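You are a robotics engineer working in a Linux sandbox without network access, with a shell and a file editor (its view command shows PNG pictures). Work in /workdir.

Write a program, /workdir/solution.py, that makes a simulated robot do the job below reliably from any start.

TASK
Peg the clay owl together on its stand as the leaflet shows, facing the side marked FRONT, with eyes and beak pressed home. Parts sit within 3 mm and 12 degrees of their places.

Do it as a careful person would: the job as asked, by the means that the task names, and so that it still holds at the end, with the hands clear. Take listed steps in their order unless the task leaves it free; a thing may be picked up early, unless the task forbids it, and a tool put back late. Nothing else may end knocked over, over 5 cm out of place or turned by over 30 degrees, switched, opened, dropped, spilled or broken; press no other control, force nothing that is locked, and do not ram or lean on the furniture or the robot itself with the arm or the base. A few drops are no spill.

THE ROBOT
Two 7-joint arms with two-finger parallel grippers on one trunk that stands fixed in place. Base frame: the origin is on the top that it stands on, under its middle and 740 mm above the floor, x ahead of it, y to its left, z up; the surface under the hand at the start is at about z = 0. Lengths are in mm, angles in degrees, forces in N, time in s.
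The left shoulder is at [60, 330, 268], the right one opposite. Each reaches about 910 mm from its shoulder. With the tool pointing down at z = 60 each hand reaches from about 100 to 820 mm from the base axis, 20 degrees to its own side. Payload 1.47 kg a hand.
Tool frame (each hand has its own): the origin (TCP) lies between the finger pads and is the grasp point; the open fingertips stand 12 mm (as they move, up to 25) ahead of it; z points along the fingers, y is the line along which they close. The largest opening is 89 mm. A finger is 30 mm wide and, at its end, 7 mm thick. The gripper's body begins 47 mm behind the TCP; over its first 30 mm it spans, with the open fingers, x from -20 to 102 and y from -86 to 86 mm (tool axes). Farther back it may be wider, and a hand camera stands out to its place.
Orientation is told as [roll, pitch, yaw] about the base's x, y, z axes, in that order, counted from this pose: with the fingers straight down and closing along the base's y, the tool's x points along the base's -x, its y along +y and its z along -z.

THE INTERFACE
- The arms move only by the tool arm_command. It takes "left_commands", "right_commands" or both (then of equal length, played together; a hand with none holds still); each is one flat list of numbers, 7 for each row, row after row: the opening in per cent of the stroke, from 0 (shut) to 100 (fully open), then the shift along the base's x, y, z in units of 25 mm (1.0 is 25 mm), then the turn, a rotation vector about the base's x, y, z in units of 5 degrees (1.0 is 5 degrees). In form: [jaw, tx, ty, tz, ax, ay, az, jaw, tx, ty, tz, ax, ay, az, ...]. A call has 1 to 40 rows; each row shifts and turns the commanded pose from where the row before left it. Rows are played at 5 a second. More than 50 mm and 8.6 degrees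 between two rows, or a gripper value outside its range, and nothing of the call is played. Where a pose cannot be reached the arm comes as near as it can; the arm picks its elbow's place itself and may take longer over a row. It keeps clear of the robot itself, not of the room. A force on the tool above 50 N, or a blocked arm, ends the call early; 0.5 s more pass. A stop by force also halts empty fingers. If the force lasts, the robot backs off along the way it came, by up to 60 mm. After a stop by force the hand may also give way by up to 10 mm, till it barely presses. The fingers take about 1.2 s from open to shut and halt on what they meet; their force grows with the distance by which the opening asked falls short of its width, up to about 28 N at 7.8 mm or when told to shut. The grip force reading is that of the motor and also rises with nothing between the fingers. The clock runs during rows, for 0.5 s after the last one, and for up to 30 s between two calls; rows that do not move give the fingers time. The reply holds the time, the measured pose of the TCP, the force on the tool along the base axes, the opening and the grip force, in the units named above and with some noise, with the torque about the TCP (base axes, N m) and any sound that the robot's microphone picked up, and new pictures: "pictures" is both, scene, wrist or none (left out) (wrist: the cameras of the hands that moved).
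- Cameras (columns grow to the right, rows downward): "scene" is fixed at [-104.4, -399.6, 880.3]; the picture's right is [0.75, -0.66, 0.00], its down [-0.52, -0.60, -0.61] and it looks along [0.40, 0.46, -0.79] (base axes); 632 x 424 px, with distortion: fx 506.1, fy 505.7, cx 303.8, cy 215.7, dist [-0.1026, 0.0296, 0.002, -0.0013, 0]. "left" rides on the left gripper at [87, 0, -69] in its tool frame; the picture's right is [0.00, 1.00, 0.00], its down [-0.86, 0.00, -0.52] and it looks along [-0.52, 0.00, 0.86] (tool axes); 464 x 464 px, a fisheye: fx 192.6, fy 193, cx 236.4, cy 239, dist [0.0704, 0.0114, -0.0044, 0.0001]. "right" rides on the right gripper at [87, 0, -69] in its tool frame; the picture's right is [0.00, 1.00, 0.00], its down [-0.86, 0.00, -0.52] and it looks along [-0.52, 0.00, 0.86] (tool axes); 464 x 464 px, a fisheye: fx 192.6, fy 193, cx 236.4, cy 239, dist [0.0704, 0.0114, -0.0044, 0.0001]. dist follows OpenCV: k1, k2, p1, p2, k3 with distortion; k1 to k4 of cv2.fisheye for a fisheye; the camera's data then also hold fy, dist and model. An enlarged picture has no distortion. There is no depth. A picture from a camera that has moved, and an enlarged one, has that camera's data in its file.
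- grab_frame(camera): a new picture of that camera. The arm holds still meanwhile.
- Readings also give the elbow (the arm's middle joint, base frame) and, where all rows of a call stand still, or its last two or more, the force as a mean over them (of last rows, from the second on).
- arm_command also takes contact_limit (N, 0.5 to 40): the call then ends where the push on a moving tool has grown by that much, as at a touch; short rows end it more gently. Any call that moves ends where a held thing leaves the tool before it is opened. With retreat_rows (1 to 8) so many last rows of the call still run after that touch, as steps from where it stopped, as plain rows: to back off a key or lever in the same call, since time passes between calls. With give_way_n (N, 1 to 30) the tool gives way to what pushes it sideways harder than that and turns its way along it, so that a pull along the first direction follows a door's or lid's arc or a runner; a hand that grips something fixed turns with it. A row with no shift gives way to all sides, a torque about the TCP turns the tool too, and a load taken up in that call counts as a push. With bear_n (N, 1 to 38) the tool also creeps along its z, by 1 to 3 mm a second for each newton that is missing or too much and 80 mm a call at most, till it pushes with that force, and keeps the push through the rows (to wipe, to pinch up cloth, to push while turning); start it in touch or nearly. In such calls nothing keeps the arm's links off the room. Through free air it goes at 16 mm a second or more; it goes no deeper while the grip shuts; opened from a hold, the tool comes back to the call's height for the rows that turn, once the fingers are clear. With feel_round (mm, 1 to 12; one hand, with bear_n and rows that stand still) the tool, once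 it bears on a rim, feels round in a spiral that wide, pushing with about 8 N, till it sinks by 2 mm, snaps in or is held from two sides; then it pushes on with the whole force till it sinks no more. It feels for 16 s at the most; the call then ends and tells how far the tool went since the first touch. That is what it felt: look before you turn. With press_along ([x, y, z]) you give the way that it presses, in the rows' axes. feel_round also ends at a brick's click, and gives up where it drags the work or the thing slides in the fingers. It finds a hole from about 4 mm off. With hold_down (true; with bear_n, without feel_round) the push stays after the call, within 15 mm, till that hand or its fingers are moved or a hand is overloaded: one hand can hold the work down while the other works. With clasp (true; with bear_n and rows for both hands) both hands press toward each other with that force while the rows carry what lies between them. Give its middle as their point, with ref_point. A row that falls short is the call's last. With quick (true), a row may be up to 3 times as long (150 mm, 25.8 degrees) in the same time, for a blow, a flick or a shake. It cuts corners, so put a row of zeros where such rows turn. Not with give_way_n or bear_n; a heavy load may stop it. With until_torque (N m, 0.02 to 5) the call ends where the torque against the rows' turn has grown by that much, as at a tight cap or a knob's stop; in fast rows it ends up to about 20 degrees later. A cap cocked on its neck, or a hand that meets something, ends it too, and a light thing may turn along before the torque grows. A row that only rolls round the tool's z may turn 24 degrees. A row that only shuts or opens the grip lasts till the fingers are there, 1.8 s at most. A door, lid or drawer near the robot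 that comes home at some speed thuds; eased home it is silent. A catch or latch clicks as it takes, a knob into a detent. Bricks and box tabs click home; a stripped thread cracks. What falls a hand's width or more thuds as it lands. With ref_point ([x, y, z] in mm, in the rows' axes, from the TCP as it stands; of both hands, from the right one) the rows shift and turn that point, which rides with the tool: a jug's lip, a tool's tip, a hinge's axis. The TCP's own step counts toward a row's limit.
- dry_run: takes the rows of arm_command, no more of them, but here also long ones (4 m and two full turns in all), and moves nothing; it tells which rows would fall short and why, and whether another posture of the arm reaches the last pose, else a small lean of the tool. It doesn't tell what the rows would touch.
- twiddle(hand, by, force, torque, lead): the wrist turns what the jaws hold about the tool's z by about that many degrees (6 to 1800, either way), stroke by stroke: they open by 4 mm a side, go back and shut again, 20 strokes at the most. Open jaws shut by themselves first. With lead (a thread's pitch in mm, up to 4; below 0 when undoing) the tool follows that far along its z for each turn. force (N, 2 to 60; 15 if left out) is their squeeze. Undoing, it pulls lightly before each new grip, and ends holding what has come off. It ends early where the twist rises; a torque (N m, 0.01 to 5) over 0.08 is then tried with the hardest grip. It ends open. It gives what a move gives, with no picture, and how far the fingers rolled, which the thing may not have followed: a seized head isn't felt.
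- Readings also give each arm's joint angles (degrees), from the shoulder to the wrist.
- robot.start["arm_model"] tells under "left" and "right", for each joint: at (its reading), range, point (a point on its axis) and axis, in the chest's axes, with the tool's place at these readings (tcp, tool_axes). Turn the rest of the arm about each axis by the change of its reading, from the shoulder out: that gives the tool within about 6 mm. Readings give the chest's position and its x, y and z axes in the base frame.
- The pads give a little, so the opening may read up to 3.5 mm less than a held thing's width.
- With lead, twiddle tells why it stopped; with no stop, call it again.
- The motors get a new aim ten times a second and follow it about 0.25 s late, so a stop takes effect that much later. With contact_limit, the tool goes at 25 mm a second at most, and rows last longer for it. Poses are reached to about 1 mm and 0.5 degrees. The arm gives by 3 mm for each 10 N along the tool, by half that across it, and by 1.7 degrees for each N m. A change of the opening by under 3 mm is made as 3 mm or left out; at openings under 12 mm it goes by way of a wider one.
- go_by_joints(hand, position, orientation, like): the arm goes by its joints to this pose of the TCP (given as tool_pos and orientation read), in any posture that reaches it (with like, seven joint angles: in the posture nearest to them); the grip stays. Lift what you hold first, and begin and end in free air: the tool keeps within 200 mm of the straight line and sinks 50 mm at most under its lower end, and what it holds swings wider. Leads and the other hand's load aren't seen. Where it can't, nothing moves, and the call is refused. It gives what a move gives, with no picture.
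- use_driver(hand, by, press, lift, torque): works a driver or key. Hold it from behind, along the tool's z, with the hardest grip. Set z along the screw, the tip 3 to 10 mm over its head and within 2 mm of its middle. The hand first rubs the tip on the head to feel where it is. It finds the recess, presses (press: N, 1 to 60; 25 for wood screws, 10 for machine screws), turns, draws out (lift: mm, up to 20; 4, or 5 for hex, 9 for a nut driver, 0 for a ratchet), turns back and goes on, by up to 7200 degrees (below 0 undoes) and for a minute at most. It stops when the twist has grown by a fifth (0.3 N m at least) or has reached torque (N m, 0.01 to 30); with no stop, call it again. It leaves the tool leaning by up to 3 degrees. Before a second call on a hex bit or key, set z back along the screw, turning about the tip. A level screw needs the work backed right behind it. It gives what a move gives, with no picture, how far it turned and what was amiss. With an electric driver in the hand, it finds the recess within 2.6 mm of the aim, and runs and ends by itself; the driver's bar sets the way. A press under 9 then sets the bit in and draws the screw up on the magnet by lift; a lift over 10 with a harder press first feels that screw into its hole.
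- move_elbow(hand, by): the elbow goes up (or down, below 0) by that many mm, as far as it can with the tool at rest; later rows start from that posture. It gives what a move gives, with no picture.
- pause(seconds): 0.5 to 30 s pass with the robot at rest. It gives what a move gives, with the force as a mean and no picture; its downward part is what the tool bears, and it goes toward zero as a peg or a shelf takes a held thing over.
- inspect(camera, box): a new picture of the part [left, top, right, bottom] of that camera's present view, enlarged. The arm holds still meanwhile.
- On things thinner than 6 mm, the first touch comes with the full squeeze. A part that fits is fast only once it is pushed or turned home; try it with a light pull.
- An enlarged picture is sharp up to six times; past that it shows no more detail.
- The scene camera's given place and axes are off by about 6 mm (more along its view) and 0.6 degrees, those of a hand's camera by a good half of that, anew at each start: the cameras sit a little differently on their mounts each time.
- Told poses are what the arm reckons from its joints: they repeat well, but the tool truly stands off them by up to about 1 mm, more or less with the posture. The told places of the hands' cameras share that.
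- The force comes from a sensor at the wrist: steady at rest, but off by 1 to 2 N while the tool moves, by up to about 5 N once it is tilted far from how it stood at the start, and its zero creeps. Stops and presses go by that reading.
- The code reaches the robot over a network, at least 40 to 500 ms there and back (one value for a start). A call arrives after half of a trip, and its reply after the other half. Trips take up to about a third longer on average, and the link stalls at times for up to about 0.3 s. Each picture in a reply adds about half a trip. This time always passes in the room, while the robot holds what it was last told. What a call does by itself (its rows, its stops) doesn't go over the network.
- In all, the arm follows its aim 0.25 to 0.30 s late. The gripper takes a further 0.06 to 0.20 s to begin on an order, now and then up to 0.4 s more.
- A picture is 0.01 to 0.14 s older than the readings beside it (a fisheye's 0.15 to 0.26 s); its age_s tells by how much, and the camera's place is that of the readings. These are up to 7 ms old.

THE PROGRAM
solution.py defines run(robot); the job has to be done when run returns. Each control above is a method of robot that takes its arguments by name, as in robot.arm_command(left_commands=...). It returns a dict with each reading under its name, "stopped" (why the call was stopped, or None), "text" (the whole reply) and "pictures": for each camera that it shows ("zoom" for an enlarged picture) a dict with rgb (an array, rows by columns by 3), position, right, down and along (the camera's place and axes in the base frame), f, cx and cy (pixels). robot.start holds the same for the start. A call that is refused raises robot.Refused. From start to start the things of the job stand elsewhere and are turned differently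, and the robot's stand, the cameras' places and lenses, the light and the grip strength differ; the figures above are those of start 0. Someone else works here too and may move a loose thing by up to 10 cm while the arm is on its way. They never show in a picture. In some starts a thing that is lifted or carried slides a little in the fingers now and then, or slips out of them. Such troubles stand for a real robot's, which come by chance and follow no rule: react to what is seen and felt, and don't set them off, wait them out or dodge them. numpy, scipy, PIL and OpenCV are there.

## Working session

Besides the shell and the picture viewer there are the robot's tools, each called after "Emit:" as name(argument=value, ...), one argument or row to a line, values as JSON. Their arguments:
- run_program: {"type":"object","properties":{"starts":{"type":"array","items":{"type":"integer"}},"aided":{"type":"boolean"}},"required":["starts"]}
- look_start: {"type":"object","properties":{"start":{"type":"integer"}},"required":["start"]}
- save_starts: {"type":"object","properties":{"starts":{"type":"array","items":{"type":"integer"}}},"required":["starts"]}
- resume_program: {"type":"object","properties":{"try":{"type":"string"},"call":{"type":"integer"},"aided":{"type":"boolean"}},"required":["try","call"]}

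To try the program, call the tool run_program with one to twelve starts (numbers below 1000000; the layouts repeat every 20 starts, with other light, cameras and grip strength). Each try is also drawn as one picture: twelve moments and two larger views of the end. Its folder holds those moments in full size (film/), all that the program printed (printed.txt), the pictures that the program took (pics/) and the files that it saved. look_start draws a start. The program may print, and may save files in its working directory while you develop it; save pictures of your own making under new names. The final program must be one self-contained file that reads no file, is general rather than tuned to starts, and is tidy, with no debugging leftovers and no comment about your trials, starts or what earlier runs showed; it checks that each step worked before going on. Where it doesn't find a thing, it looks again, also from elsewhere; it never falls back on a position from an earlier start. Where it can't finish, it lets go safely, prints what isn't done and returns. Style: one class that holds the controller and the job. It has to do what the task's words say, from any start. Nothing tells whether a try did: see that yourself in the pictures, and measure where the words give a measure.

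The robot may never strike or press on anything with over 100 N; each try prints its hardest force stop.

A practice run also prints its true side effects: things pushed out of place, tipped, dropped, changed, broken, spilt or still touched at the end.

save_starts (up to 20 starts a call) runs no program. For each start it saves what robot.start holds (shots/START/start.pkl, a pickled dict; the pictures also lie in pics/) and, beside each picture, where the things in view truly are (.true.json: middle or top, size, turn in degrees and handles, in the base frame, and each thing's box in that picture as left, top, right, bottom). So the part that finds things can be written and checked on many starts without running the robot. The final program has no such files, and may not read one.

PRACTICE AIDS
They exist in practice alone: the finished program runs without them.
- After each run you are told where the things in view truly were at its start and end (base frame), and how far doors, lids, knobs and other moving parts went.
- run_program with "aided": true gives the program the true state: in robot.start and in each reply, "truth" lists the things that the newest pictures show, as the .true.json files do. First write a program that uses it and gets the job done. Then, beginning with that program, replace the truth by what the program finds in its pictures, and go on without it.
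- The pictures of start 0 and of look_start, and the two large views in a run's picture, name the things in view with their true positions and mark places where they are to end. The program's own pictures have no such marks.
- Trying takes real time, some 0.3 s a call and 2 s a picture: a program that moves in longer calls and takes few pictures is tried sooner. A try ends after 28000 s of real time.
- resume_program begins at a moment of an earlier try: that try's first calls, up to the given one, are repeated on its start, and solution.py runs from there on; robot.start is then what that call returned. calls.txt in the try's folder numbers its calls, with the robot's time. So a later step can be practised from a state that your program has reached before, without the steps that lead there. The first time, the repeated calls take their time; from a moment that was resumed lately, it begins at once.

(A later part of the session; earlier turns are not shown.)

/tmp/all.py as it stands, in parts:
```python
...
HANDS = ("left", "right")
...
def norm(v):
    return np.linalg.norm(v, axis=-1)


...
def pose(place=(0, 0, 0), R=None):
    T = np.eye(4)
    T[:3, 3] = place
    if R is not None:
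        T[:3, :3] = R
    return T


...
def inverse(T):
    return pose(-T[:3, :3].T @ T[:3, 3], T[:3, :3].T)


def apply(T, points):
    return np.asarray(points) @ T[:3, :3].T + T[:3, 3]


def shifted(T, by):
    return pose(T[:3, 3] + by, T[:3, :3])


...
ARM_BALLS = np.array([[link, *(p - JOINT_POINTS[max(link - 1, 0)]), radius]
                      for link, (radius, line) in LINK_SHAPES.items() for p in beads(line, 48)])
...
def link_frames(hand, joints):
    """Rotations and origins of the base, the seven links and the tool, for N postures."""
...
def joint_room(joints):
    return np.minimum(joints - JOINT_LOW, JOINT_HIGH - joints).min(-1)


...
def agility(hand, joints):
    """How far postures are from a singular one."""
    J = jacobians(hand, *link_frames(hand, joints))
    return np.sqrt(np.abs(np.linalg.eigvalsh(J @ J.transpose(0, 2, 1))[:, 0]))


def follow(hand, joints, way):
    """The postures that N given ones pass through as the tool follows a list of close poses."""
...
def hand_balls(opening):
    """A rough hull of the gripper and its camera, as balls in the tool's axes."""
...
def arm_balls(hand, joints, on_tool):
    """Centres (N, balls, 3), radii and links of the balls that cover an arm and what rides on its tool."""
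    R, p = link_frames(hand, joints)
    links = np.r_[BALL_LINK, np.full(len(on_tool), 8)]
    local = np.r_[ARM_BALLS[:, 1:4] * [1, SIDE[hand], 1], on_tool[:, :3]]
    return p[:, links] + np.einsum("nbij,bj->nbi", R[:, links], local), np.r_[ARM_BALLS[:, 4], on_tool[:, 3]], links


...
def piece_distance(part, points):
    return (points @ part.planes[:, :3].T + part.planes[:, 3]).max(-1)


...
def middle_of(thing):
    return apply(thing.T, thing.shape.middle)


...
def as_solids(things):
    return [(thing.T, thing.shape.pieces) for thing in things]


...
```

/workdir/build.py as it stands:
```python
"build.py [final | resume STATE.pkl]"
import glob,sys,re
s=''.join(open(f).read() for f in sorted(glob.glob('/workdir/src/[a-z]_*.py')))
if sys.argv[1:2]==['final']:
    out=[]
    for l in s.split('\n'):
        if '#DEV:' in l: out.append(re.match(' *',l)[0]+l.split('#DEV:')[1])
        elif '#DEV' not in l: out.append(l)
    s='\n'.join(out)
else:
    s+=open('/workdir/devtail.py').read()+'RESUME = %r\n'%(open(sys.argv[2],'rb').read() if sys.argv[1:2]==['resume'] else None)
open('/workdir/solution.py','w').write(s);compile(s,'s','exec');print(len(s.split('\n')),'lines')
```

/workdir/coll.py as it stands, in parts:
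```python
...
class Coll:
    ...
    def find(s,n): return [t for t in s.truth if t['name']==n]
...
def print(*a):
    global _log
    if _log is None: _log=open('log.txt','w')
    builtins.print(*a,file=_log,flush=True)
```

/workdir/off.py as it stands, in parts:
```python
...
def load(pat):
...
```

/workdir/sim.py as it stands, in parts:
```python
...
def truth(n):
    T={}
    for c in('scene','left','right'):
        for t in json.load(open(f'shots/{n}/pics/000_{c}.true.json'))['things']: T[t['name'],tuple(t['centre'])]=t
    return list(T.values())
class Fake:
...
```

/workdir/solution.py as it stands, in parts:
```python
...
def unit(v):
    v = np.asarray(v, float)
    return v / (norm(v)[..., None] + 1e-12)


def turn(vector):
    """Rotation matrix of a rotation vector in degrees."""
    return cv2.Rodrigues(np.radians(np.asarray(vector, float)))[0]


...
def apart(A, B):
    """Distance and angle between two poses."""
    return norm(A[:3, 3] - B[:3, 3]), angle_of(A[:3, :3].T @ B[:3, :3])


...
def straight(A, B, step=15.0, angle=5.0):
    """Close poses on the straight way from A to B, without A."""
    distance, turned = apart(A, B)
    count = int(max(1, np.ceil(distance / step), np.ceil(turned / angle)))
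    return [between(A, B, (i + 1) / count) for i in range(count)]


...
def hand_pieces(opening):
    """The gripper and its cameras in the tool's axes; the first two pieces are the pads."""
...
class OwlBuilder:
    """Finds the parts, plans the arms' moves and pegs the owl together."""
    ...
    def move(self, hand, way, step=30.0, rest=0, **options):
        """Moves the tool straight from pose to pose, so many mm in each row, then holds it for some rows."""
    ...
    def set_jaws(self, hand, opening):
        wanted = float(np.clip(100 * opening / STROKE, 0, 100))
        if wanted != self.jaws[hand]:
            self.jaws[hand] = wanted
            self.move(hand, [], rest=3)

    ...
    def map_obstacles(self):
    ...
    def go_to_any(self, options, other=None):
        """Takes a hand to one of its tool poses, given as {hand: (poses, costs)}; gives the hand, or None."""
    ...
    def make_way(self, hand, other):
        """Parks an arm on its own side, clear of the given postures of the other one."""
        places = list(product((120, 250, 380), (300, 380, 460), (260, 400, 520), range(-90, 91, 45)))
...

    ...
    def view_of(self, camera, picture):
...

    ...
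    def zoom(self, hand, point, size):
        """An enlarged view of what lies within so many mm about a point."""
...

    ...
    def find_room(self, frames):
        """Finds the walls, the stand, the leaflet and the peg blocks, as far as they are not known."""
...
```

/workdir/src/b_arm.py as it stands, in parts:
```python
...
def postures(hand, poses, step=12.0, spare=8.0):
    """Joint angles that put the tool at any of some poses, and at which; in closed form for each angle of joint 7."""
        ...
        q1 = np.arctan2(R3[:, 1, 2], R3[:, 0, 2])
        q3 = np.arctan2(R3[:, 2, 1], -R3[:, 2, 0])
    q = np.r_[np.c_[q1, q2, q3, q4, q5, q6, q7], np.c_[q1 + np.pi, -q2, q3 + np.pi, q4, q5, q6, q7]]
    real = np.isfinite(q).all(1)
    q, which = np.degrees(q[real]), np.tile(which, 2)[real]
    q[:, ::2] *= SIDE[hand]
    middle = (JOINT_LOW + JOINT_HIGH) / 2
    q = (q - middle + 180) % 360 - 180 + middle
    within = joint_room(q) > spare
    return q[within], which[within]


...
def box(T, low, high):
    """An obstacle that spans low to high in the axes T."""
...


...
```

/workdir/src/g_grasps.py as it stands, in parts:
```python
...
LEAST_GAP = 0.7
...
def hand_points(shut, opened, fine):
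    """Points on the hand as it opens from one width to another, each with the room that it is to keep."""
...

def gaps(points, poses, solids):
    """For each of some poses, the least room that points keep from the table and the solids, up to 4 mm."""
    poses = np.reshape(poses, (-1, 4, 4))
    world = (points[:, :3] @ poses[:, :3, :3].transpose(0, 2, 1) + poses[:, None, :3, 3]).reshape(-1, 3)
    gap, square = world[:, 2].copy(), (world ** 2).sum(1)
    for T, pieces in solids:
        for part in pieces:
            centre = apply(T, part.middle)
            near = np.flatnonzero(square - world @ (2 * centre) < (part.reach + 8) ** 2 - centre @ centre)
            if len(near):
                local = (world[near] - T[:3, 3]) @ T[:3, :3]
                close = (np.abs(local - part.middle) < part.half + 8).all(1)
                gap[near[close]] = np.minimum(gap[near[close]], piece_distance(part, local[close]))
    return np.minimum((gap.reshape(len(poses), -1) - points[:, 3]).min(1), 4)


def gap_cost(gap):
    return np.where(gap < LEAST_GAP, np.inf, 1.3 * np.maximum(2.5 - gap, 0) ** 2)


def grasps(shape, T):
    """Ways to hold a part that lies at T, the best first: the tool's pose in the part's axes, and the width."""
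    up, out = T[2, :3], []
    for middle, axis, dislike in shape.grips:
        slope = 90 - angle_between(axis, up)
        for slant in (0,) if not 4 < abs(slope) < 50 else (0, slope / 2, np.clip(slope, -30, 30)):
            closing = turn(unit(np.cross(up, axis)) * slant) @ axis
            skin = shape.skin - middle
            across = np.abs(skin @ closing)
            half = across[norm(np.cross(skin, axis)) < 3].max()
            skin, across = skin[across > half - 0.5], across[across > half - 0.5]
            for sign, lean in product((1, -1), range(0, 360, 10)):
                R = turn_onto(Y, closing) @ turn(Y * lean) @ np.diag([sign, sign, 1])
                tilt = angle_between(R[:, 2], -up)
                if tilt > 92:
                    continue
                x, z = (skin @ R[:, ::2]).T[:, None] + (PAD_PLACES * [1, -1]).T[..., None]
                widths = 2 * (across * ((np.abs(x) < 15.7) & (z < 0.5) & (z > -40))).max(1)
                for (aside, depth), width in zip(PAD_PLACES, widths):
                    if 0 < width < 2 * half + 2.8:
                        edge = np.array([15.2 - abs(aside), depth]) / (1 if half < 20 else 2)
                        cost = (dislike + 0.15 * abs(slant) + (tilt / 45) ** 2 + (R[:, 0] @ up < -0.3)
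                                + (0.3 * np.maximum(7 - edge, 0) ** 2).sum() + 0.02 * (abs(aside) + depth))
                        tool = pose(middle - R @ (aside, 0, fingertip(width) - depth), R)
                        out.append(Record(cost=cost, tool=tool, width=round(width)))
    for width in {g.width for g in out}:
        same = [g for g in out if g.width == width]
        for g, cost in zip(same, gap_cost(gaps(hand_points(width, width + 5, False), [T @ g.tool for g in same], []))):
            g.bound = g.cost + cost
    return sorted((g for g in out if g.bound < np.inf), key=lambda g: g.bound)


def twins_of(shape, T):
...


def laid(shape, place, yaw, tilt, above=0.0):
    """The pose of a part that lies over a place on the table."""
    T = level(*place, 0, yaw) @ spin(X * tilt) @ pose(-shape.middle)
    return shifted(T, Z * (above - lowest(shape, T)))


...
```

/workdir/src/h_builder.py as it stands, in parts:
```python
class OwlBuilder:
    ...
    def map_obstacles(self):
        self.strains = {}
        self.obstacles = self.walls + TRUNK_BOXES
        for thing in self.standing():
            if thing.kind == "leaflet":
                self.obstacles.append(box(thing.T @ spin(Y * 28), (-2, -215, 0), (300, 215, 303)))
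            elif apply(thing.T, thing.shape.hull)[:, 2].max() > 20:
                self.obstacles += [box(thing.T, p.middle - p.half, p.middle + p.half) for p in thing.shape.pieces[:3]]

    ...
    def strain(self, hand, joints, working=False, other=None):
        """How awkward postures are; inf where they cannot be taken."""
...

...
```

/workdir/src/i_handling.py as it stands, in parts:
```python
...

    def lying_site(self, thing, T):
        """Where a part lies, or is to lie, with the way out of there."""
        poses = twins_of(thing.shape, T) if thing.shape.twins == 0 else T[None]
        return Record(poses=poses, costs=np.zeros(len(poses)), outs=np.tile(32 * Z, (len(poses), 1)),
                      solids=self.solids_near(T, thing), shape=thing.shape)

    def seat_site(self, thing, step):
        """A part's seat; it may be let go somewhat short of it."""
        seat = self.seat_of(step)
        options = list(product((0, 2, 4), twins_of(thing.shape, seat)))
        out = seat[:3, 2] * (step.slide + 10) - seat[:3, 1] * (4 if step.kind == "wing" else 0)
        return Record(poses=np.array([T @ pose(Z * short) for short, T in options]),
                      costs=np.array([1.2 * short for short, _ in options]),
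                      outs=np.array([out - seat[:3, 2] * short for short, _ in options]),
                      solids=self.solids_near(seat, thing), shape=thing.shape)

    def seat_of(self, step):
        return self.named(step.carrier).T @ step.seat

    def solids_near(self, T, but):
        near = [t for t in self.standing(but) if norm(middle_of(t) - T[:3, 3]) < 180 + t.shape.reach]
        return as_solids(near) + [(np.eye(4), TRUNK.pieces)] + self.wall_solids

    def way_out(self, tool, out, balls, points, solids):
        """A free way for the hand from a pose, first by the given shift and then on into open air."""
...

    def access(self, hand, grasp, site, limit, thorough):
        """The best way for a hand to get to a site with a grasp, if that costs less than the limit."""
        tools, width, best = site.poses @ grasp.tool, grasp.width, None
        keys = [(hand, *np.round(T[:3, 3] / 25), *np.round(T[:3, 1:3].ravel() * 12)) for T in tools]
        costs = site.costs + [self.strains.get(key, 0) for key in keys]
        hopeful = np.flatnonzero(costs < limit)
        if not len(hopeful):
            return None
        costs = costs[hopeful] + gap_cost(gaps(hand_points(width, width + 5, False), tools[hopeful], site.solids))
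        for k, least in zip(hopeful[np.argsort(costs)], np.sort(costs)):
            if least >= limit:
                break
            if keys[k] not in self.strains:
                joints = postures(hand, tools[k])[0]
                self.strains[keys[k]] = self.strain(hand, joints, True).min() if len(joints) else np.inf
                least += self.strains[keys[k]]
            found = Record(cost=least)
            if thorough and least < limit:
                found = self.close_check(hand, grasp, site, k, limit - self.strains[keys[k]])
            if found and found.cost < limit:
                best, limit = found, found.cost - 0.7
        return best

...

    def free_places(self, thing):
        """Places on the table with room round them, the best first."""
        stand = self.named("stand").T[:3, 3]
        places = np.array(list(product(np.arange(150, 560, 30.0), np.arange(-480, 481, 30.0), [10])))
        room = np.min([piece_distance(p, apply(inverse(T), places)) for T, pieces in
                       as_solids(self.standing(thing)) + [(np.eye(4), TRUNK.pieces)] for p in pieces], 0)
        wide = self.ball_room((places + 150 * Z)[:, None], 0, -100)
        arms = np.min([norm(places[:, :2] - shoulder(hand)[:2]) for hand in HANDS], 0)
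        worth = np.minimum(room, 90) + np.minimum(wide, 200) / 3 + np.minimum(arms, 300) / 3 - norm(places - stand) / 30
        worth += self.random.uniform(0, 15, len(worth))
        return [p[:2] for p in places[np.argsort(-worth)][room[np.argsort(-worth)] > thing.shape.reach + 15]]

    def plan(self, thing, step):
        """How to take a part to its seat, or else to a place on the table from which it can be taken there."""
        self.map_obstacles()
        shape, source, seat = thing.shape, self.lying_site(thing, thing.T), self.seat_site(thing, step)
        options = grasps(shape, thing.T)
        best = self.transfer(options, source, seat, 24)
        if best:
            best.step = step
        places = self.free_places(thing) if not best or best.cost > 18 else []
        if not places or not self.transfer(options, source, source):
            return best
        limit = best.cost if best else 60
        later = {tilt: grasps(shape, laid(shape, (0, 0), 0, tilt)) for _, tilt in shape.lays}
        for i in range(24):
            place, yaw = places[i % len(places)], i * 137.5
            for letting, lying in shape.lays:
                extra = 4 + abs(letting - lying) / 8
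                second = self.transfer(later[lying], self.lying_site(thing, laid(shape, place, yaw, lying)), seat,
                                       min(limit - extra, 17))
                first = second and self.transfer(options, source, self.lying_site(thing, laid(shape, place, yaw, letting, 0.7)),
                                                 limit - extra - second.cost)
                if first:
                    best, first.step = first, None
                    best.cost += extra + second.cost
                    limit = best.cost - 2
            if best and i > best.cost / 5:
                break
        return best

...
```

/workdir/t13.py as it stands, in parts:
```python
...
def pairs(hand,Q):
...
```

```bash
cd /workdir && cat > t15.py <<'E'
from t13 import *
data,data2=pickle.load(open('runs/009_start1/exp.pkl','rb'))
def rw(Q):
    c,r,l=arm_balls('right',Q,hand_balls(89));g=(c[:,:,1]+600-r);i,j=np.unravel_index(g.argmin(),g.shape);return round(g.min()),l[j],c[i,j].round()
d8,d82,_,_=pickle.load(open('runs/008_start1/exp.pkl','rb'))
for d in d8:
    if d[4] is not None and d[5]: print('stop',rw(d[4]),d[4].round(),d[5][40:60])
for d in d82:
    if d[6]: print('stop2',rw(d[3]),d[3].round())
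for i,(h,a,W,q1,q2,T1,T2,st,t,keys) in enumerate(data):
    Q=follow(h,a,W[1:])[:,0]
    if h=='right' and min(rw(Q)[0],rw(q2)[0])<70: print(i,rw(Q),rw(q2),(q2-Q[-1]).round())
    if np.abs(q2-Q[-1]).max()>5:
        p=pairs(h,Q);print('dev',i,h,a.round(),Q[-1].round(),(q2-Q[-1]).round(),agility(h,Q).min().round(2),joint_room(Q).min().round(),{k:round(v) for k,v in p.items() if k[1]-k[0]>2 and k!=(6,9) and v<50},link_frames(h,Q)[1][:,4,2].min().round())
for h,a,by,q,t,txt in data2:
    if h=='right' and min(rw(a)[0],rw(q)[0])<90: print('elbow',by,rw(a),rw(q),(q-a).round())
E
python3 t15.py 2>&1
```

```text
stop (19, 3, array([   9., -537.,  426.])) [ 76. -53.  20. 168.  21. -53. -44.] d (upper arm on some
stop (7, 3, array([   3., -549.,  406.])) [ 75. -59.  19. 169. -65.  53.  97.] d (upper arm on some
stop (18, 4, array([-111., -540.,  415.])) [ 35. -72.   4. 158.  75.  16. -66.] d (forearm on someth
stop (23, 4, array([-169., -535.,  254.])) [  29. -105.   10.  173.  -23.   82.    1.] d (forearm on someth
stop (7, 4, array([ -20., -551.,  467.])) [ 47. -52. -19. 137.  78.  37. -47.] d (forearm on someth
stop (14, 4, array([  -3., -544.,  480.])) [  55.  -57.    7.  139. -134.  -14.   63.] d (forearm on someth
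stop (9, 4, array([  82., -549.,  483.])) [ 72. -36. -56. 172. -14. -68. -17.] d (forearm on someth
stop2 (16, 4, array([ 106., -542.,  486.])) [ 78. -37. -49. 144.  38. 155.  46.]
stop2 (8, 4, array([  63., -550.,  483.])) [ 69. -35. -63. 158.  65. -55. -92.]
stop2 (15, 4, array([  -9., -543.,  479.])) [ 48. -49. -19. 137.  58. 150.   9.]
10 (38, 4, array([ 151., -520.,  567.])) (44, 4, array([ 155., -514.,  570.])) [ 2.  1. -0. -0.  0.  1.  2.]
dev 12 right [166. -48.  19. 112. -23. 154.  -8.] [116. -40. -40. 122. -59. 129.  45.] [-8.  4.  4.  1.  2. -5. -3.] 0.47 13.0 {(5, 8): 49} 503.0
dev 18 right [ 82.  30. -18. 105. -59.  45. -66.] [ 87.  -1. -19.  90. -44.  60. -66.] [-5. -0.  5.  0.  0. -0. -0.] 0.33 71.0 {} 505.0
31 (41, 3, array([  59., -515.,  458.])) (42, 3, array([  65., -514.,  458.])) [ 2.  0. -0.  0. -0. -0.  1.]
32 (59, 3, array([  64., -497.,  474.])) (222, 0, array([  60., -330.,   18.])) [-0. -1.  1.  1. -0. -0.  0.]
dev 48 left [ -63.  -30. -116.  122.  -25.   -9.  161.] [ -24.   -4. -130.  156.   -0.  -29.  133.] [-5. -0.  6. -0.  2.  0. -2.] 0.11 14.0 {} 515.0
dev 54 left [-10.  43. -76. 109.  63. -38. 121.] [ 27.  -2. -83. 127.  58. -44. 131.] [-5.  1.  5.  0. -0.  1.  1.] 0.08 44.0 {} 497.0
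61 (55, 8, array([ 303., -533.,  277.])) (56, 8, array([ 303., -532.,  277.])) [-2. -0.  2.  0.  0. -0. -0.]
65 (39, 8, array([ 230., -549.,  343.])) (42, 8, array([ 194., -546.,  361.])) [ 1.  0. -1.  0. -0.  0.  1.]
66 (55, 8, array([ 203., -533.,  366.])) (194, 4, array([ 132., -364.,  565.])) [-2.  0.  2.  0.  0.  0. -0.]
dev 75 left [  66.  -38. -122.  141.   -6.  -87.  127.] [  42.  -31. -147.  131.  -65.  -84.  131.] [-10.  -4.  11.   0.  -3.   6.  -3.] 0.37 8.0 {} 484.0
dev 84 left [ 129.  -22. -162.  138.    4.  -85.   70.] [ 147.   -5. -153.  152.   15.  -79.   33.] [-13.  -1.  13.   0.  -1.  -0.  -2.] 0.34 11.0 {} 524.0
95 (50, 8, array([ 495., -538.,  362.])) (51, 8, array([ 495., -537.,  362.])) [ 0.  0.  0. -0. -0.  0.  0.]
108 (50, 8, array([ 199., -538.,  555.])) (51, 8, array([ 163., -537.,  570.])) [-0.  0.  0.  0.  0. -0.  0.]
109 (29, 4, array([-171., -529.,  310.])) (102, 4, array([ -86., -456.,  508.])) [-1. -0.  1. -0.  0. -0.  0.]
110 (42, 8, array([ 486., -546.,  343.])) (43, 8, array([ 486., -545.,  343.])) [-0. -0.  0.  0.  0. -0. -0.]
111 (45, 8, array([ 485., -543.,  368.])) (170, 4, array([ 138., -388.,  560.])) [-1.  0.  1. -0.  0.  0.  0.]
dev 124 right [ 26.   4. -23.  61. -34. 147.  69.] [ 51.  32. -22.  77.  26. 126. 144.] [ 4.  0. -5.  1.  2.  0. -2.] 0.26 30.0 {(5, 8): 45} 491.0
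dev 128 left [-80.   6. -75. 126.  88. -50. -29.] [ -88.  -18. -107.  139.   51.  -75.   -2.] [-40.  36.  30.   5.  -1.  23.  28.] 0.08 20.0 {} 542.0
146 (71, 4, array([  15., -487.,  529.])) (69, 4, array([  16., -489.,  528.])) [ 1. -0. -1.  0.  1.  1. -2.]
148 (70, 4, array([ -35., -488.,  515.])) (65, 4, array([ -29., -493.,  513.])) [ 2.  0. -2. -0. -1.  1.  1.]
152 (40, 4, array([  83., -518.,  503.])) (41, 4, array([  83., -517.,  503.])) [-0.  0.  0.  0.  0. -0. -0.]
153 (43, 4, array([  88., -515.,  509.])) (59, 4, array([  57., -499.,  525.])) [ 0.  0. -0. -0.  0.  0. -0.]
154 (60, 5, array([ 407., -502.,  568.])) (62, 5, array([ 407., -500.,  566.])) [-1.  0.  1.  0.  1. -0. -1.]
dev 156 right [ 42. -13. -51. 111. -17.   4.  24.] [-11.  -5.  29. 167.  37. -32.  32.] [ 10.   1. -10.  -1.   3.  -1.  -2.] 0.06 8.0 {} 561.0
dev 159 right [ 10.  -1.  26. 167.   3. -58.  44.] [  8. -18.  30. 165.  29. -70.  34.] [-5. -1.  5.  0. -1.  1.  2.] 0.23 8.0 {} 561.0
169 (22, 8, array([ 390., -556.,  274.])) (22, 8, array([ 391., -556.,  274.])) [ 1.  0. -0.  0.  2.  0. -2.]
175 (31, 8, array([ 414., -547.,  283.])) (66, 8, array([ 490., -512.,  264.])) [-2. -0.  2.  0.  1. -1. -1.]
176 (53, 8, array([ 410., -525.,  415.])) (53, 8, array([ 410., -525.,  414.])) [ 0.  0. -0. -0. -0.  0.  0.]
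elbow 300 (44, 4, array([ 155., -514.,  570.])) (110, 6, array([ -47., -449.,  704.])) [26. 10. -7. -3.  6. 10. 27.]
elbow 300 (77, 3, array([ 110., -479.,  481.])) (90, 4, array([ 154., -468.,  527.])) [-18.   6.  11.   1.   4.  -9.  -6.]
elbow 300 (80, 4, array([  11., -478.,  533.])) (80, 4, array([  11., -478.,  533.])) [0. 0. 0. 0. 0. 0. 0.]
elbow 300 (42, 8, array([ 194., -546.,  361.])) (42, 8, array([ 194., -546.,  361.])) [0. 0. 0. 0. 0. 0. 0.]
elbow 30 (51, 8, array([ 495., -537.,  362.])) (50, 8, array([ 495., -538.,  362.])) [-21.   3.  17.   1.   7.  -5.  -5.]
elbow 30 (51, 8, array([ 163., -537.,  570.])) (23, 4, array([-169., -535.,  278.])) [ 63.   0.   5.  -2. -30.  58.  10.]
elbow 10 (43, 8, array([ 486., -545.,  343.])) (43, 8, array([ 486., -545.,  344.])) [ 0.  0.  0. -0.  0.  0.  0.]
elbow 10 (79, 4, array([ -49., -479.,  514.])) (79, 4, array([ -49., -479.,  514.])) [0. 0. 0. 0. 0. 0. 0.]
elbow 30 (69, 4, array([  16., -489.,  528.])) (76, 4, array([   9., -482.,  531.])) [-4.  0.  2. -0. -0. -2.  1.]
elbow 10 (65, 4, array([ -29., -493.,  513.])) (65, 4, array([ -29., -493.,  513.])) [0. 0. 0. 0. 0. 0. 0.]
elbow 30 (53, 8, array([ 410., -525.,  414.])) (53, 8, array([ 410., -525.,  414.])) [0. 0. 0. 0. 0. 0. 0.]
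```

```bash
cd /workdir && cat > t15.py <<'E'
from t13 import *
data,data2=pickle.load(open('runs/009_start1/exp.pkl','rb'))
d8,d82,_,_=pickle.load(open('runs/008_start1/exp.pkl','rb'))
C=[(d[4],3 if 'upper' in d[5] else 4) for d in d8 if d[4] is not None and d[5]]+[(d[3],4) for d in d82 if d[6]]
C+=[(q,4) for h,a,by,q,t,txt in data2 if h=='right' and abs(q[0]-a[0]-63)<1]
for q,l in C:
    R,p=link_frames('right',q);n=R[0,l].T@-Y; e=p[0,4]
    c,r,ll=arm_balls('right',q,hand_balls(89));g=(c[0,:,1]+600-r);j=g.argmin()
    print(l,n,'support from elbow centre',round(e[1]+600),ARM_BALLS[j],round(g[j]))
print([(n,(np.array([t for t in truth(n) if 'tall' in t['name']][0]['centre'][:2])-[63,200]).tolist(),np.round(Fake(n).start['right_joint angles'][:4]).tolist()) for n in range(20)])
E
python3 t15.py 2>&1
```

```text
3 [-0.63 -0.02  0.78] support from elbow centre 75 [  3.   0.   0. -28.  44.] 19
3 [-0.56 -0.08  0.83] support from elbow centre 57 [  3.   0.   0. -28.  44.] 7
4 [ 0.02 -0.8  -0.6 ] support from elbow centre 123 [  4.   0. -78.   0.  42.] 18
4 [-0.04 -0.88 -0.47] support from elbow centre 134 [  4.   0. -78.   0.  42.] 23
4 [-0.25 -0.79 -0.57] support from elbow centre 110 [  4.   0. -78.   0.  42.] 7
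4 [-0.06 -0.52 -0.85] support from elbow centre 97 [  4.   0. -78.   0.  42.] 14
4 [ 0.1  -0.8  -0.59] support from elbow centre 114 [  4.   0. -78.   0.  42.] 9
4 [-0.07 -0.73 -0.68] support from elbow centre 115 [  4.   0. -78.   0.  42.] 16
4 [-0.18 -0.85 -0.5 ] support from elbow centre 116 [  4.   0. -78.   0.  42.] 8
4 [-0.2  -0.79 -0.58] support from elbow centre 119 [  4.   0. -78.   0.  42.] 15
4 [-0.16 -0.89 -0.43] support from elbow centre 134 [  4.   0. -78.   0.  42.] 23
[(0, [360.0, 50.0], [58.0, -23.0, -20.0, 113.0]), (1, [360.0, 0.0], [58.0, -26.0, -20.0, 119.0]), (2, [360.0, -50.0], [-71.0, -19.0, 41.0, 114.0]), (3, [310.0, 0.0], [-91.0, -69.0, 52.0, 123.0]), (4, [360.0, 50.0], [-64.0, -16.0, 45.0, 116.0]), (5, [310.0, 100.0], [38.0, -10.0, 2.0, 109.0]), (6, [360.0, 50.0], [62.0, -26.0, -34.0, 121.0]), (7, [360.0, 50.0], [60.0, -27.0, -23.0, 124.0]), (8, [360.0, 50.0], [58.0, -23.0, -19.0, 112.0]), (9, [360.0, 50.0], [32.0, -36.0, -17.0, 128.0]), (10, [310.0, 0.0], [76.0, -38.0, -44.0, 125.0]), (11, [310.0, 0.0], [53.0, -40.0, -37.0, 131.0]), (12, [360.0, 100.0], [55.0, -20.0, -17.0, 116.0]), (13, [360.0, 50.0], [44.0, -35.0, -13.0, 120.0]), (14, [310.0, 100.0], [46.0, -20.0, -10.0, 125.0]), (15, [360.0, 50.0], [47.0, -32.0, -14.0, 121.0]), (16, [360.0, -50.0], [72.0, -53.0, -38.0, 127.0]), (17, [260.0, 50.0], [54.0, -28.0, -30.0, 126.0]), (18, [360.0, 50.0], [35.0, -32.0, -18.0, 133.0]), (19, [310.0, -50.0], [-53.0, -28.0, 16.0, 130.0])]
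```

```bash
cd /workdir && cat v/s5.txt; python3 - <<'E'
p='/workdir/src/g_grasps.py';s=open(p).read()
a=s.index("def gaps(");b=s.index("def gap_cost(")
s=s[:a]+'''def gaps(points, poses, solids):
    """For each of some poses, the least room that points keep from the table and the solids, up to 4 mm."""
    poses = np.reshape(poses, (-1, 4, 4))
    world = points[:, :3] @ poses[:, :3, :3].transpose(0, 2, 1) + poses[:, None, :3, 3]
    gap, alive = np.minimum((world[..., 2] - points[:, 3]).min(1), 4), np.zeros(2 * len(poses))
    for T, part in ((T, part) for T, pieces in solids for part in pieces):
        if (gap > 0).sum() < 0.7 * len(alive):
            alive = np.flatnonzero(gap > 0)
            if not len(alive):
                break
            cloud = np.ascontiguousarray(world[alive].reshape(-1, 3).T)
            low, high = cloud.min(1), cloud.max(1)
        centre, half = apply(T, part.middle), np.abs(T[:3, :3]) @ part.half + 8
        if (centre + half > low).all() and (centre - half < high).all():
            near = np.flatnonzero(np.abs(cloud[2] - centre[2]) < half[2])
            near = near[(np.abs(cloud[0, near] - centre[0]) < half[0]) & (np.abs(cloud[1, near] - centre[1]) < half[1])]
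            if len(near):
                room = piece_distance(part, (cloud[:, near].T - T[:3, 3]) @ T[:3, :3]) - points[near % len(points), 3]
                np.minimum.at(gap, alive[near // len(points)], room)
    return gap


'''+s[b:]
s=s.replace("for sign, lean in product((1, -1), range(0, 360, 10)):","for sign, lean in product((1, -1) if shape.twins or abs(up[2]) < 0.98 else (1,), range(0, 360, 10)):")
s=s.replace('''def laid(''','''def new_site(shape, poses, costs, outs, solids):
    """A place of a part: the poses that it may have there, their costs and first shifts out, and what stands round it."""
    return Record(shape=shape, poses=np.array(poses), costs=np.array(costs), outs=np.array(outs), solids=solids,
                  rough={}, checked={})


def rough_costs(site, options):
    """What each of some grasps costs at each pose of a site, going by the room round the corners of the hand."""
    fresh = [g for g in options if g.key not in site.rough]
    for width in {g.width for g in fresh}:
        same = [g for g in fresh if g.width == width]
        gap = gaps(hand_points(width, width + 5, False), [site.poses @ g.tool for g in same], site.solids)
        site.rough.update(zip((g.key for g in same), site.costs + gap_cost(gap).reshape(len(same), -1)))
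    return [site.rough[g.key] for g in options]


def laid(''')
s=s.replace("out.append(Record(cost=cost, tool=tool, width=round(width)))","out.append(new_grasp(tool, width, cost))")
s=s.replace('''def grasps(''','''def new_grasp(tool, width, cost=0.0):
    """A hold on a part: the tool's pose in the part's axes, and the width between the pads."""
    return Record(tool=tool, width=round(width), cost=cost, key=tool.tobytes())


def grasps(''').replace('''the best first: the tool's pose in the part's axes, and the width."""''','''the best first."""''')
open(p,'w').write(s)

p='/workdir/src/i_handling.py';s=open(p).read()
a=s.index("    def lying_site(");b=s.index("    def seat_of(")
s=s[:a]+'''    def lying_site(self, thing, T):
        """Where a part lies, or is to lie."""
        poses = twins_of(thing.shape, T) if thing.shape.twins == 0 else [T]
        return new_site(thing.shape, poses, [0] * len(poses), [32 * Z] * len(poses), self.solids_near(T, thing))

    def seat_site(self, thing, step):
        """A part's seat; it may be let go somewhat short of it."""
        seat = self.seat_of(step)
        out = seat[:3, 2] * (step.slide + 10) - seat[:3, 1] * (4 if step.kind == "wing" else 0)
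        options = [(T @ pose(Z * short), 1.2 * short, out - seat[:3, 2] * short)
                   for short, T in product((0, 2, 4), twins_of(thing.shape, seat))]
        return new_site(thing.shape, *zip(*options), self.solids_near(seat, thing))

'''+s[b:]
s=s.replace('''        return as_solids(near) + [(np.eye''','''        near.sort(key=lambda t: norm(middle_of(t) - T[:3, 3]))
        return as_solids(near) + [(np.eye''')
a=s.index("    def access(");b=s.index("    def free_places(")
s=s[:a]+'''    def least_strain(self, hand, tool):
        """About how awkward it is for an arm to work with its tool at a pose."""
        key = hand, np.round(tool[:3, 1:] * (10, 10, 0.035)).astype(int).tobytes()
        if key not in self.strains:
            joints = postures(hand, tool)[0]
            self.strains[key] = self.strain(hand, joints, True).min() if len(joints) else np.inf
        return self.strains[key]

    def access(self, hand, grasp, site, limit, thorough):
        """The best way for a hand to get to a site with a grasp, if that costs less than the limit."""
        costs, best = rough_costs(site, [grasp])[0], None
        for k in np.argsort(costs):
            if costs[k] >= limit:
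                break
            found = Record(cost=costs[k] + self.least_strain(hand, site.poses[k] @ grasp.tool))
            if thorough and found.cost < limit:
                if (hand, grasp.key, k) not in site.checked:
                    site.checked[hand, grasp.key, k] = self.close_check(hand, grasp, site, k)
                found = site.checked[hand, grasp.key, k]
            if found and found.cost < limit:
                best, limit = found, found.cost - 0.7
        return best

    def close_check(self, hand, grasp, site, k):
        """Checks all the way to one pose of a site, and finds how wide the jaws may open there."""
        tool, width, part = site.poses[k] @ grasp.tool, grasp.width, [(site.poses[k], site.shape.pieces)]
        passage = [shifted(tool, site.outs[k] * share) for share in (0, 0.1, 0.25, 0.45, 0.7, 1)]
        points = hand_points(width, width + 5, True)
        if gaps(points, tool, site.solids)[0] < LEAST_GAP:
            return None
        gap = gaps(points, passage, site.solids).min()
        if min(gap, gaps(hand_points(width + 5, width + 5, True), passage, part).min()) < LEAST_GAP:
            return None
        balls = np.r_[hand_balls(width + 12), [[*apply(inverse(grasp.tool), site.shape.middle), site.shape.reach]]]
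        way = self.way_out(tool, site.outs[k], balls, points, site.solids)
        if way is None:
            return None
        opening = next((width + more for more in (12, 8) if gaps(hand_points(width, width + more, True), passage,
                                                                 site.solids + part).min() > min(gap, 2.5) - 0.1), width + 5)
        return Record(cost=site.costs[k] + gap_cost(gap) + self.tracks_out(hand, way)[1].min(), way=way, opening=opening,
                      T=site.poses[k])

    def transfer(self, options, source, target, limit=40.0):
        """The best hand and grasp for taking a part from one site to another, or None."""
        best = None
        for first in range(0, len(options), 24):
            batch = [g for g in options[first:first + 24] if g.bound < limit]
            for site in (target, source):
                batch = [g for g, costs in zip(batch, rough_costs(site, batch)) if g.cost + costs.min() < limit]
            for grasp, hand in product(batch, HANDS):
                for thorough in (False, True):
                    put = self.access(hand, grasp, target, limit - grasp.bound, thorough)
                    take = put and self.access(hand, grasp, source, limit - grasp.cost - put.cost, thorough)
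                    if not take:
                        break
                else:
                    best = Record(cost=grasp.cost + put.cost + take.cost, hand=hand, grasp=grasp, take=take, put=put,
                                  target=target)
                    limit = best.cost - 0.7
        return best

'''+s[b:]
s=s.replace("best = self.transfer(options, source, seat, 24)","best = self.transfer(options, source, seat, 30)")
s=s.replace("seat,\n                                       min(limit - extra, 17))","seat,\n                                       min(limit - extra, 26))")
open(p,'w').write(s)

p='/workdir/src/h_builder.py';s=open(p).read()
s=s.replace('''            elif apply(thing.T, thing.shape.hull)[:, 2].max() > 20:
''','''            elif thing.shape.grips:
                self.obstacles.append(box(thing.T, thing.shape.hull.min(0), thing.shape.hull.max(0)))
            else:
''')
s=s.replace('''        distance = centres[..., 2] - floor
        for block in self.obstacles:
            if block.top > floor:''','''        distance, low = centres[..., 2] - floor, max(floor + 10, (centres[..., 2] - radii).min() - 30)
        for block in self.obstacles:
            if block.top > low:''')
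s=s.replace("sag = elbow_sag(hand, joints)\n            joints, costs = joints[sag < 40], (np.asarray(costs)[which] + (sag / 28) ** 2)[sag < 40]","costs = np.asarray(costs)[which] + (elbow_sag(hand, joints) / 28) ** 2").replace("postures(hand, poses, 18, 18)","postures(hand, poses, 18, 18, 40)")
open(p,'w').write(s)
p='/workdir/src/b_arm.py';s=open(p).read()
s=s.replace("step=12.0, spare=12.0","step=12.0, spare=12.0, sag=60.0")
s=s.replace("    within = joint_room(q) > spare\n","    within = joint_room(q) > spare\n    within[within] = elbow_sag(hand, q[within]) < sag\n")
open(p,'w').write(s)
E
pkill -f sim.py; (V=1 timeout 550 python3 sim.py 5 > v/s5.txt 2>&1 &); V=1 timeout 550 python3 -m cProfile -o /tmp/prof sim.py 1; python3 -c "
import pstats;pstats.Stats('/tmp/prof').sort_stats('cumtime').print_stats(25)" | cut -c1-130; cat v/s5.txt
```

```text
no route right 229 3
no route right 225 3
1 foot:r 6 39/0 short2 m3/65 (2+1s) | foot:l RELAY 14 1/1 m4/77 (2+1s) | tail:l RELAY 18 2/2 m2/47 (1+0s) | body:l 1 30/30 m2/20 (1+0s) | wing:l 2 5/70 m2/32 (3+0s) | wing:l 10 5/60 short4 m6/133 (2+1s) | head:r 0 0/0 m4/70 (0+1s) | eye:r 7 30/64 short4 m3/55 (7+0s) | eye:r 13 40/90 NOSTAGE2 m2/31 (3+4s) | beak:l 18 30/60 short4 m3/68 (3+1s) | tuft:NONE@[437. 120.   6.](2s) | tuft:NONE@[150.  13.   6.](1s)
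Thu Dec 31 07:01:41 2026    /tmp/prof

         15517942 function calls (15503327 primitive calls) in 36.889 seconds

   Ordered by: cumulative time
   List reduced from 2408 to 25 due to restriction <25>

   ncalls  tottime  percall  cumtime  percall filename:lineno(function)
    378/1    0.003    0.000   36.890   36.890 {built-in method builtins.exec}
        1    0.001    0.001   36.890   36.890 sim.py:1(<module>)
        1    0.014    0.014   35.400   35.400 sim.py:44(tryall)
       16    0.026    0.002   24.999    1.562 /tmp/all.py:1725(plan)
      124    0.061    0.000   21.040    0.170 /tmp/all.py:1694(transfer)
    12365    0.113    0.000   16.362    0.001 /tmp/all.py:1660(access)
     2662    0.311    0.000   13.238    0.005 /tmp/all.py:1224(room)
     1702    0.049    0.000   10.498    0.006 /tmp/all.py:1675(close_check)
       20    0.002    0.000   10.384    0.519 /tmp/all.py:1348(stage)
     2572    0.046    0.000    9.592    0.004 /tmp/all.py:1243(strain)
     5237    3.981    0.001    8.757    0.002 /tmp/all.py:1037(gaps)
       27    0.002    0.000    7.387    0.274 /tmp/all.py:1290(go)
       27    0.022    0.001    6.606    0.245 /tmp/all.py:1258(route)
       87    0.012    0.000    6.033    0.069 /tmp/all.py:1248(try_sweeps)
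   737840    5.848    0.000    5.848    0.000 {method 'reduce' of 'numpy.ufunc' objects}
    13349    4.591    0.000    5.820    0.000 /tmp/all.py:342(ball_gap)
    27351    0.112    0.000    5.702    0.000 /tmp/all.py:1652(least_strain)
     3297    0.151    0.000    4.894    0.001 /tmp/all.py:1216(ball_room)
    42921    0.728    0.000    4.710    0.000 /tmp/all.py:337(box_distance)
    16155    0.094    0.000    4.563    0.000 /tmp/all.py:1111(rough_costs)
      328    0.011    0.000    4.088    0.012 /tmp/all.py:1337(tracks_out)
       24    2.072    0.086    3.830    0.160 /tmp/all.py:1068(grasps)
        6    0.003    0.001    3.080    0.513 /tmp/all.py:1324(make_way)
        6    0.001    0.000    3.063    0.511 /tmp/all.py:1307(go_to_any)
      378    0.009    0.000    3.047    0.008 /tmp/all.py:1330(track)
```

```bash
cd /workdir && cat v/s5.txt; python3 build.py && cat >> solution.py <<'E'
def run(robot):
    b=OwlBuilder(robot); b.find_room([b.view_of(c,p) for c,p in robot.start['pictures'].items()]); b.map_obstacles()
    P=np.array([330,0,280.])
    def frame(z,y): return np.array([np.cross(y,z),y,z]).T
    b.set_jaws('left',8);b.set_jaws('right',26)
    zA,zB=unit([0,-1,-1]),unit([0,1,-1])
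    for sa in (1,-1):
        A=pose(P+zB*17-zA*19,frame(zA,X*sa))
        b.make_way('right',None)
        print('A',sa,'camera inner' if A[2,0]>0 else 'camera outer',b.go_to_any({'left':([A],[0])}))
        for roll in (0,90,180,270):
            B=pose(P-zB*25,frame(zB,X)@turn(Z*roll)); S=shifted(B,-zB*160)
            ok=b.go_to_any({'right':([S],[0])})
            if not ok: print('  no way',roll); continue
            r=robot.dry_run(right_commands=[b.jaws['right'],*zB*4.5/25,0,0,0]*40)
            g=gaps(hand_points(26,26,True)*[1,1,1,0],B,[(A,hand_pieces(8))])
            print('  B',roll,B[:3,0].round(1),g,r['text'][:40],r['text'][r['text'].find('('):][:90])
            if g[0]>1.5:
                b.move('right',shifted(B,-zB*30));q=follow('right',b.joints('right'),straight(b.tool('right'),B))[-1,0]
                b.move('right',B,step=3,contact_limit=4);print('    got',apart(b.tool('right'),B),(b.joints('right')-q).round(),b.reply['stopped'])
                for h in HANDS: cv2.imwrite('h%d_%d_%s.png'%(sa,roll,h),b.zoom(h,P,120).rgb[...,::-1])
                b.move('right',S)
E
```

```text
no route right 214 160
no route right 168 8
no route right 202 8
5 foot:r 10 39/0 short2 m3/61 (5+1s) | foot:l RELAY 33 25/66 m12/176 (3+6s) | tail:l RELAY 20 2/2 m9/161 (1+2s) | body:r 1 30/30 m3/81 (1+1s) | wing:l 4 5/60 m7/140 (2+2s) | wing:l 1 5/70 m3/56 (1+1s) | head:r 2 10/10 m3/49 (1+1s) | eye:r 9 30/60 short4 NOSTAGE1 m6/81 (11+4s) | eye:l 13 50/78 m6/95 (3+3s) | beak:r 19 40/50 short4 m12/205 (3+4s) | tuft:r 17 5/90 short4 m7/100 (1+1s) | tuft:NONE@[377. -91.   6.](0s)
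2003 lines
```

Emit:
run_program(
  starts=[1],
  aided=true,
)

```text
start 1: the program ran to its end; ended at 153 s after 67 calls; force stops 0; side effects: none; picture: runs/010_start1/film.png
truly, at the start (base frame, mm): owl body middle [398.0, 326.0, 33.0], turned -21.0 degrees; owl head middle [288.0, 205.0, 20.0], turned -102.0 degrees; ear tuft middle [437.0, 120.0, 6.0], turned 174.0 degrees; owl foot middle [470.0, 54.0, 8.0], turned -116.0 degrees; owl wing middle [498.0, 135.0, 6.0], turned 109.0 degrees; ear tuft middle [150.0, 13.0, 6.0], turned -8.0 degrees; owl foot middle [244.0, -2.0, 8.0], turned 114.0 degrees; owl wing middle [102.0, 33.0, 6.0], turned -80.0 degrees; owl tail middle [215.0, -181.0, 6.0], turned -37.0 degrees; owl eye middle [308.0, -246.0, 21.0], turned -88.0 degrees; owl eye middle [447.0, -431.0, 11.0], turned -73.0 degrees; owl beak middle [355.0, -244.0, 26.0], turned -88.0 degrees; tall peg block middle [423.0, 200.0, 27.0], turned -90.0 degrees; low peg block middle [329.0, -220.0, 11.0], turned -88.0 degrees; owl leaflet middle [629.0, 0.0, 133.0], turned -90.0 degrees
truly, at the end (base frame, mm): owl body middle [398.0, 326.0, 33.0], turned -21.0 degrees; owl head middle [288.0, 205.0, 20.0], turned -102.0 degrees; ear tuft middle [437.0, 120.0, 6.0], turned 174.0 degrees; owl foot middle [470.0, 54.0, 8.0], turned -116.0 degrees; owl wing middle [498.0, 135.0, 6.0], turned 109.0 degrees; ear tuft middle [150.0, 13.0, 6.0], turned -8.0 degrees; owl foot middle [244.0, -2.0, 8.0], turned 114.0 degrees; owl wing middle [102.0, 33.0, 6.0], turned -80.0 degrees; owl tail middle [215.0, -181.0, 6.0], turned -37.0 degrees; owl eye middle [308.0, -246.0, 21.0], turned -88.0 degrees; owl eye middle [447.0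, -431.0, 11.0], turned -73.0 degrees; owl beak middle [355.0, -244.0, 26.0], turned -88.0 degrees; tall peg block middle [423.0, 200.0, 27.0], turned -90.0 degrees; owl leaflet middle [629.0, 0.0, 133.0], turned -90.0 degrees; low peg block middle [329.0, -220.0, 11.0], turned -88.0 degrees
A 1 camera outer left
  B 0 [0.  0.7 0.7] [2.5] every row is in reach h
    got (0.27856600223772765, 0.2502190958775366) [ 0. -0. -0.  0.  0. -0. -0.] None
[ WARN:0@21.262] global loadsave.cpp:1063 imwrite_ Unsupported depth image for selected encoder is fallbacked to CV_8U.
  B 90 [1. 0. 0.] [1.95] every row is in reach h
    got (0.862783624103569, 0.5101068663992695) [-0.  0. -0. -0. -0.  0.  0.] None
  B 180 [ 0.  -0.7 -0.7] [2.5] every row is in reach h
    got (0.5944138038107724, 0.1473625743510954) [ 0. -0. -0.  0. -0.  0. -0.] None
  B 270 [-1. -0. -0.] [1.95] every row is in reach h
    got (0.5595828120421111, 0.45840966149414064) [-0.  0.  0. -0.  0. -0. -0.] None
A -1 camera inner left
  B 0 [0.  0.7 0.7] [-4.32] every row is in reach h
  B 90 [1. 0. 0.] [1.95] every row is in reach h
    got (0.7872322664396292, 0.3743054902259289) [ 0.  0. -0.  0.  0.  0. -0.] None
  B 180 [ 0.  -0.7 -0.7] [2.5] every row is in reach h
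    got (0.5764199496029809, 0.31138649129439644) [-0. -0. -0. -0. -0.  0. -0.] None
  B 270 [-1. -0. -0.] [1.95] every row is in reach h
    got (0.6486928804790169, 0.28284264888416316) [-0.  0.  0.  0.  0.  0. -0.] None
```

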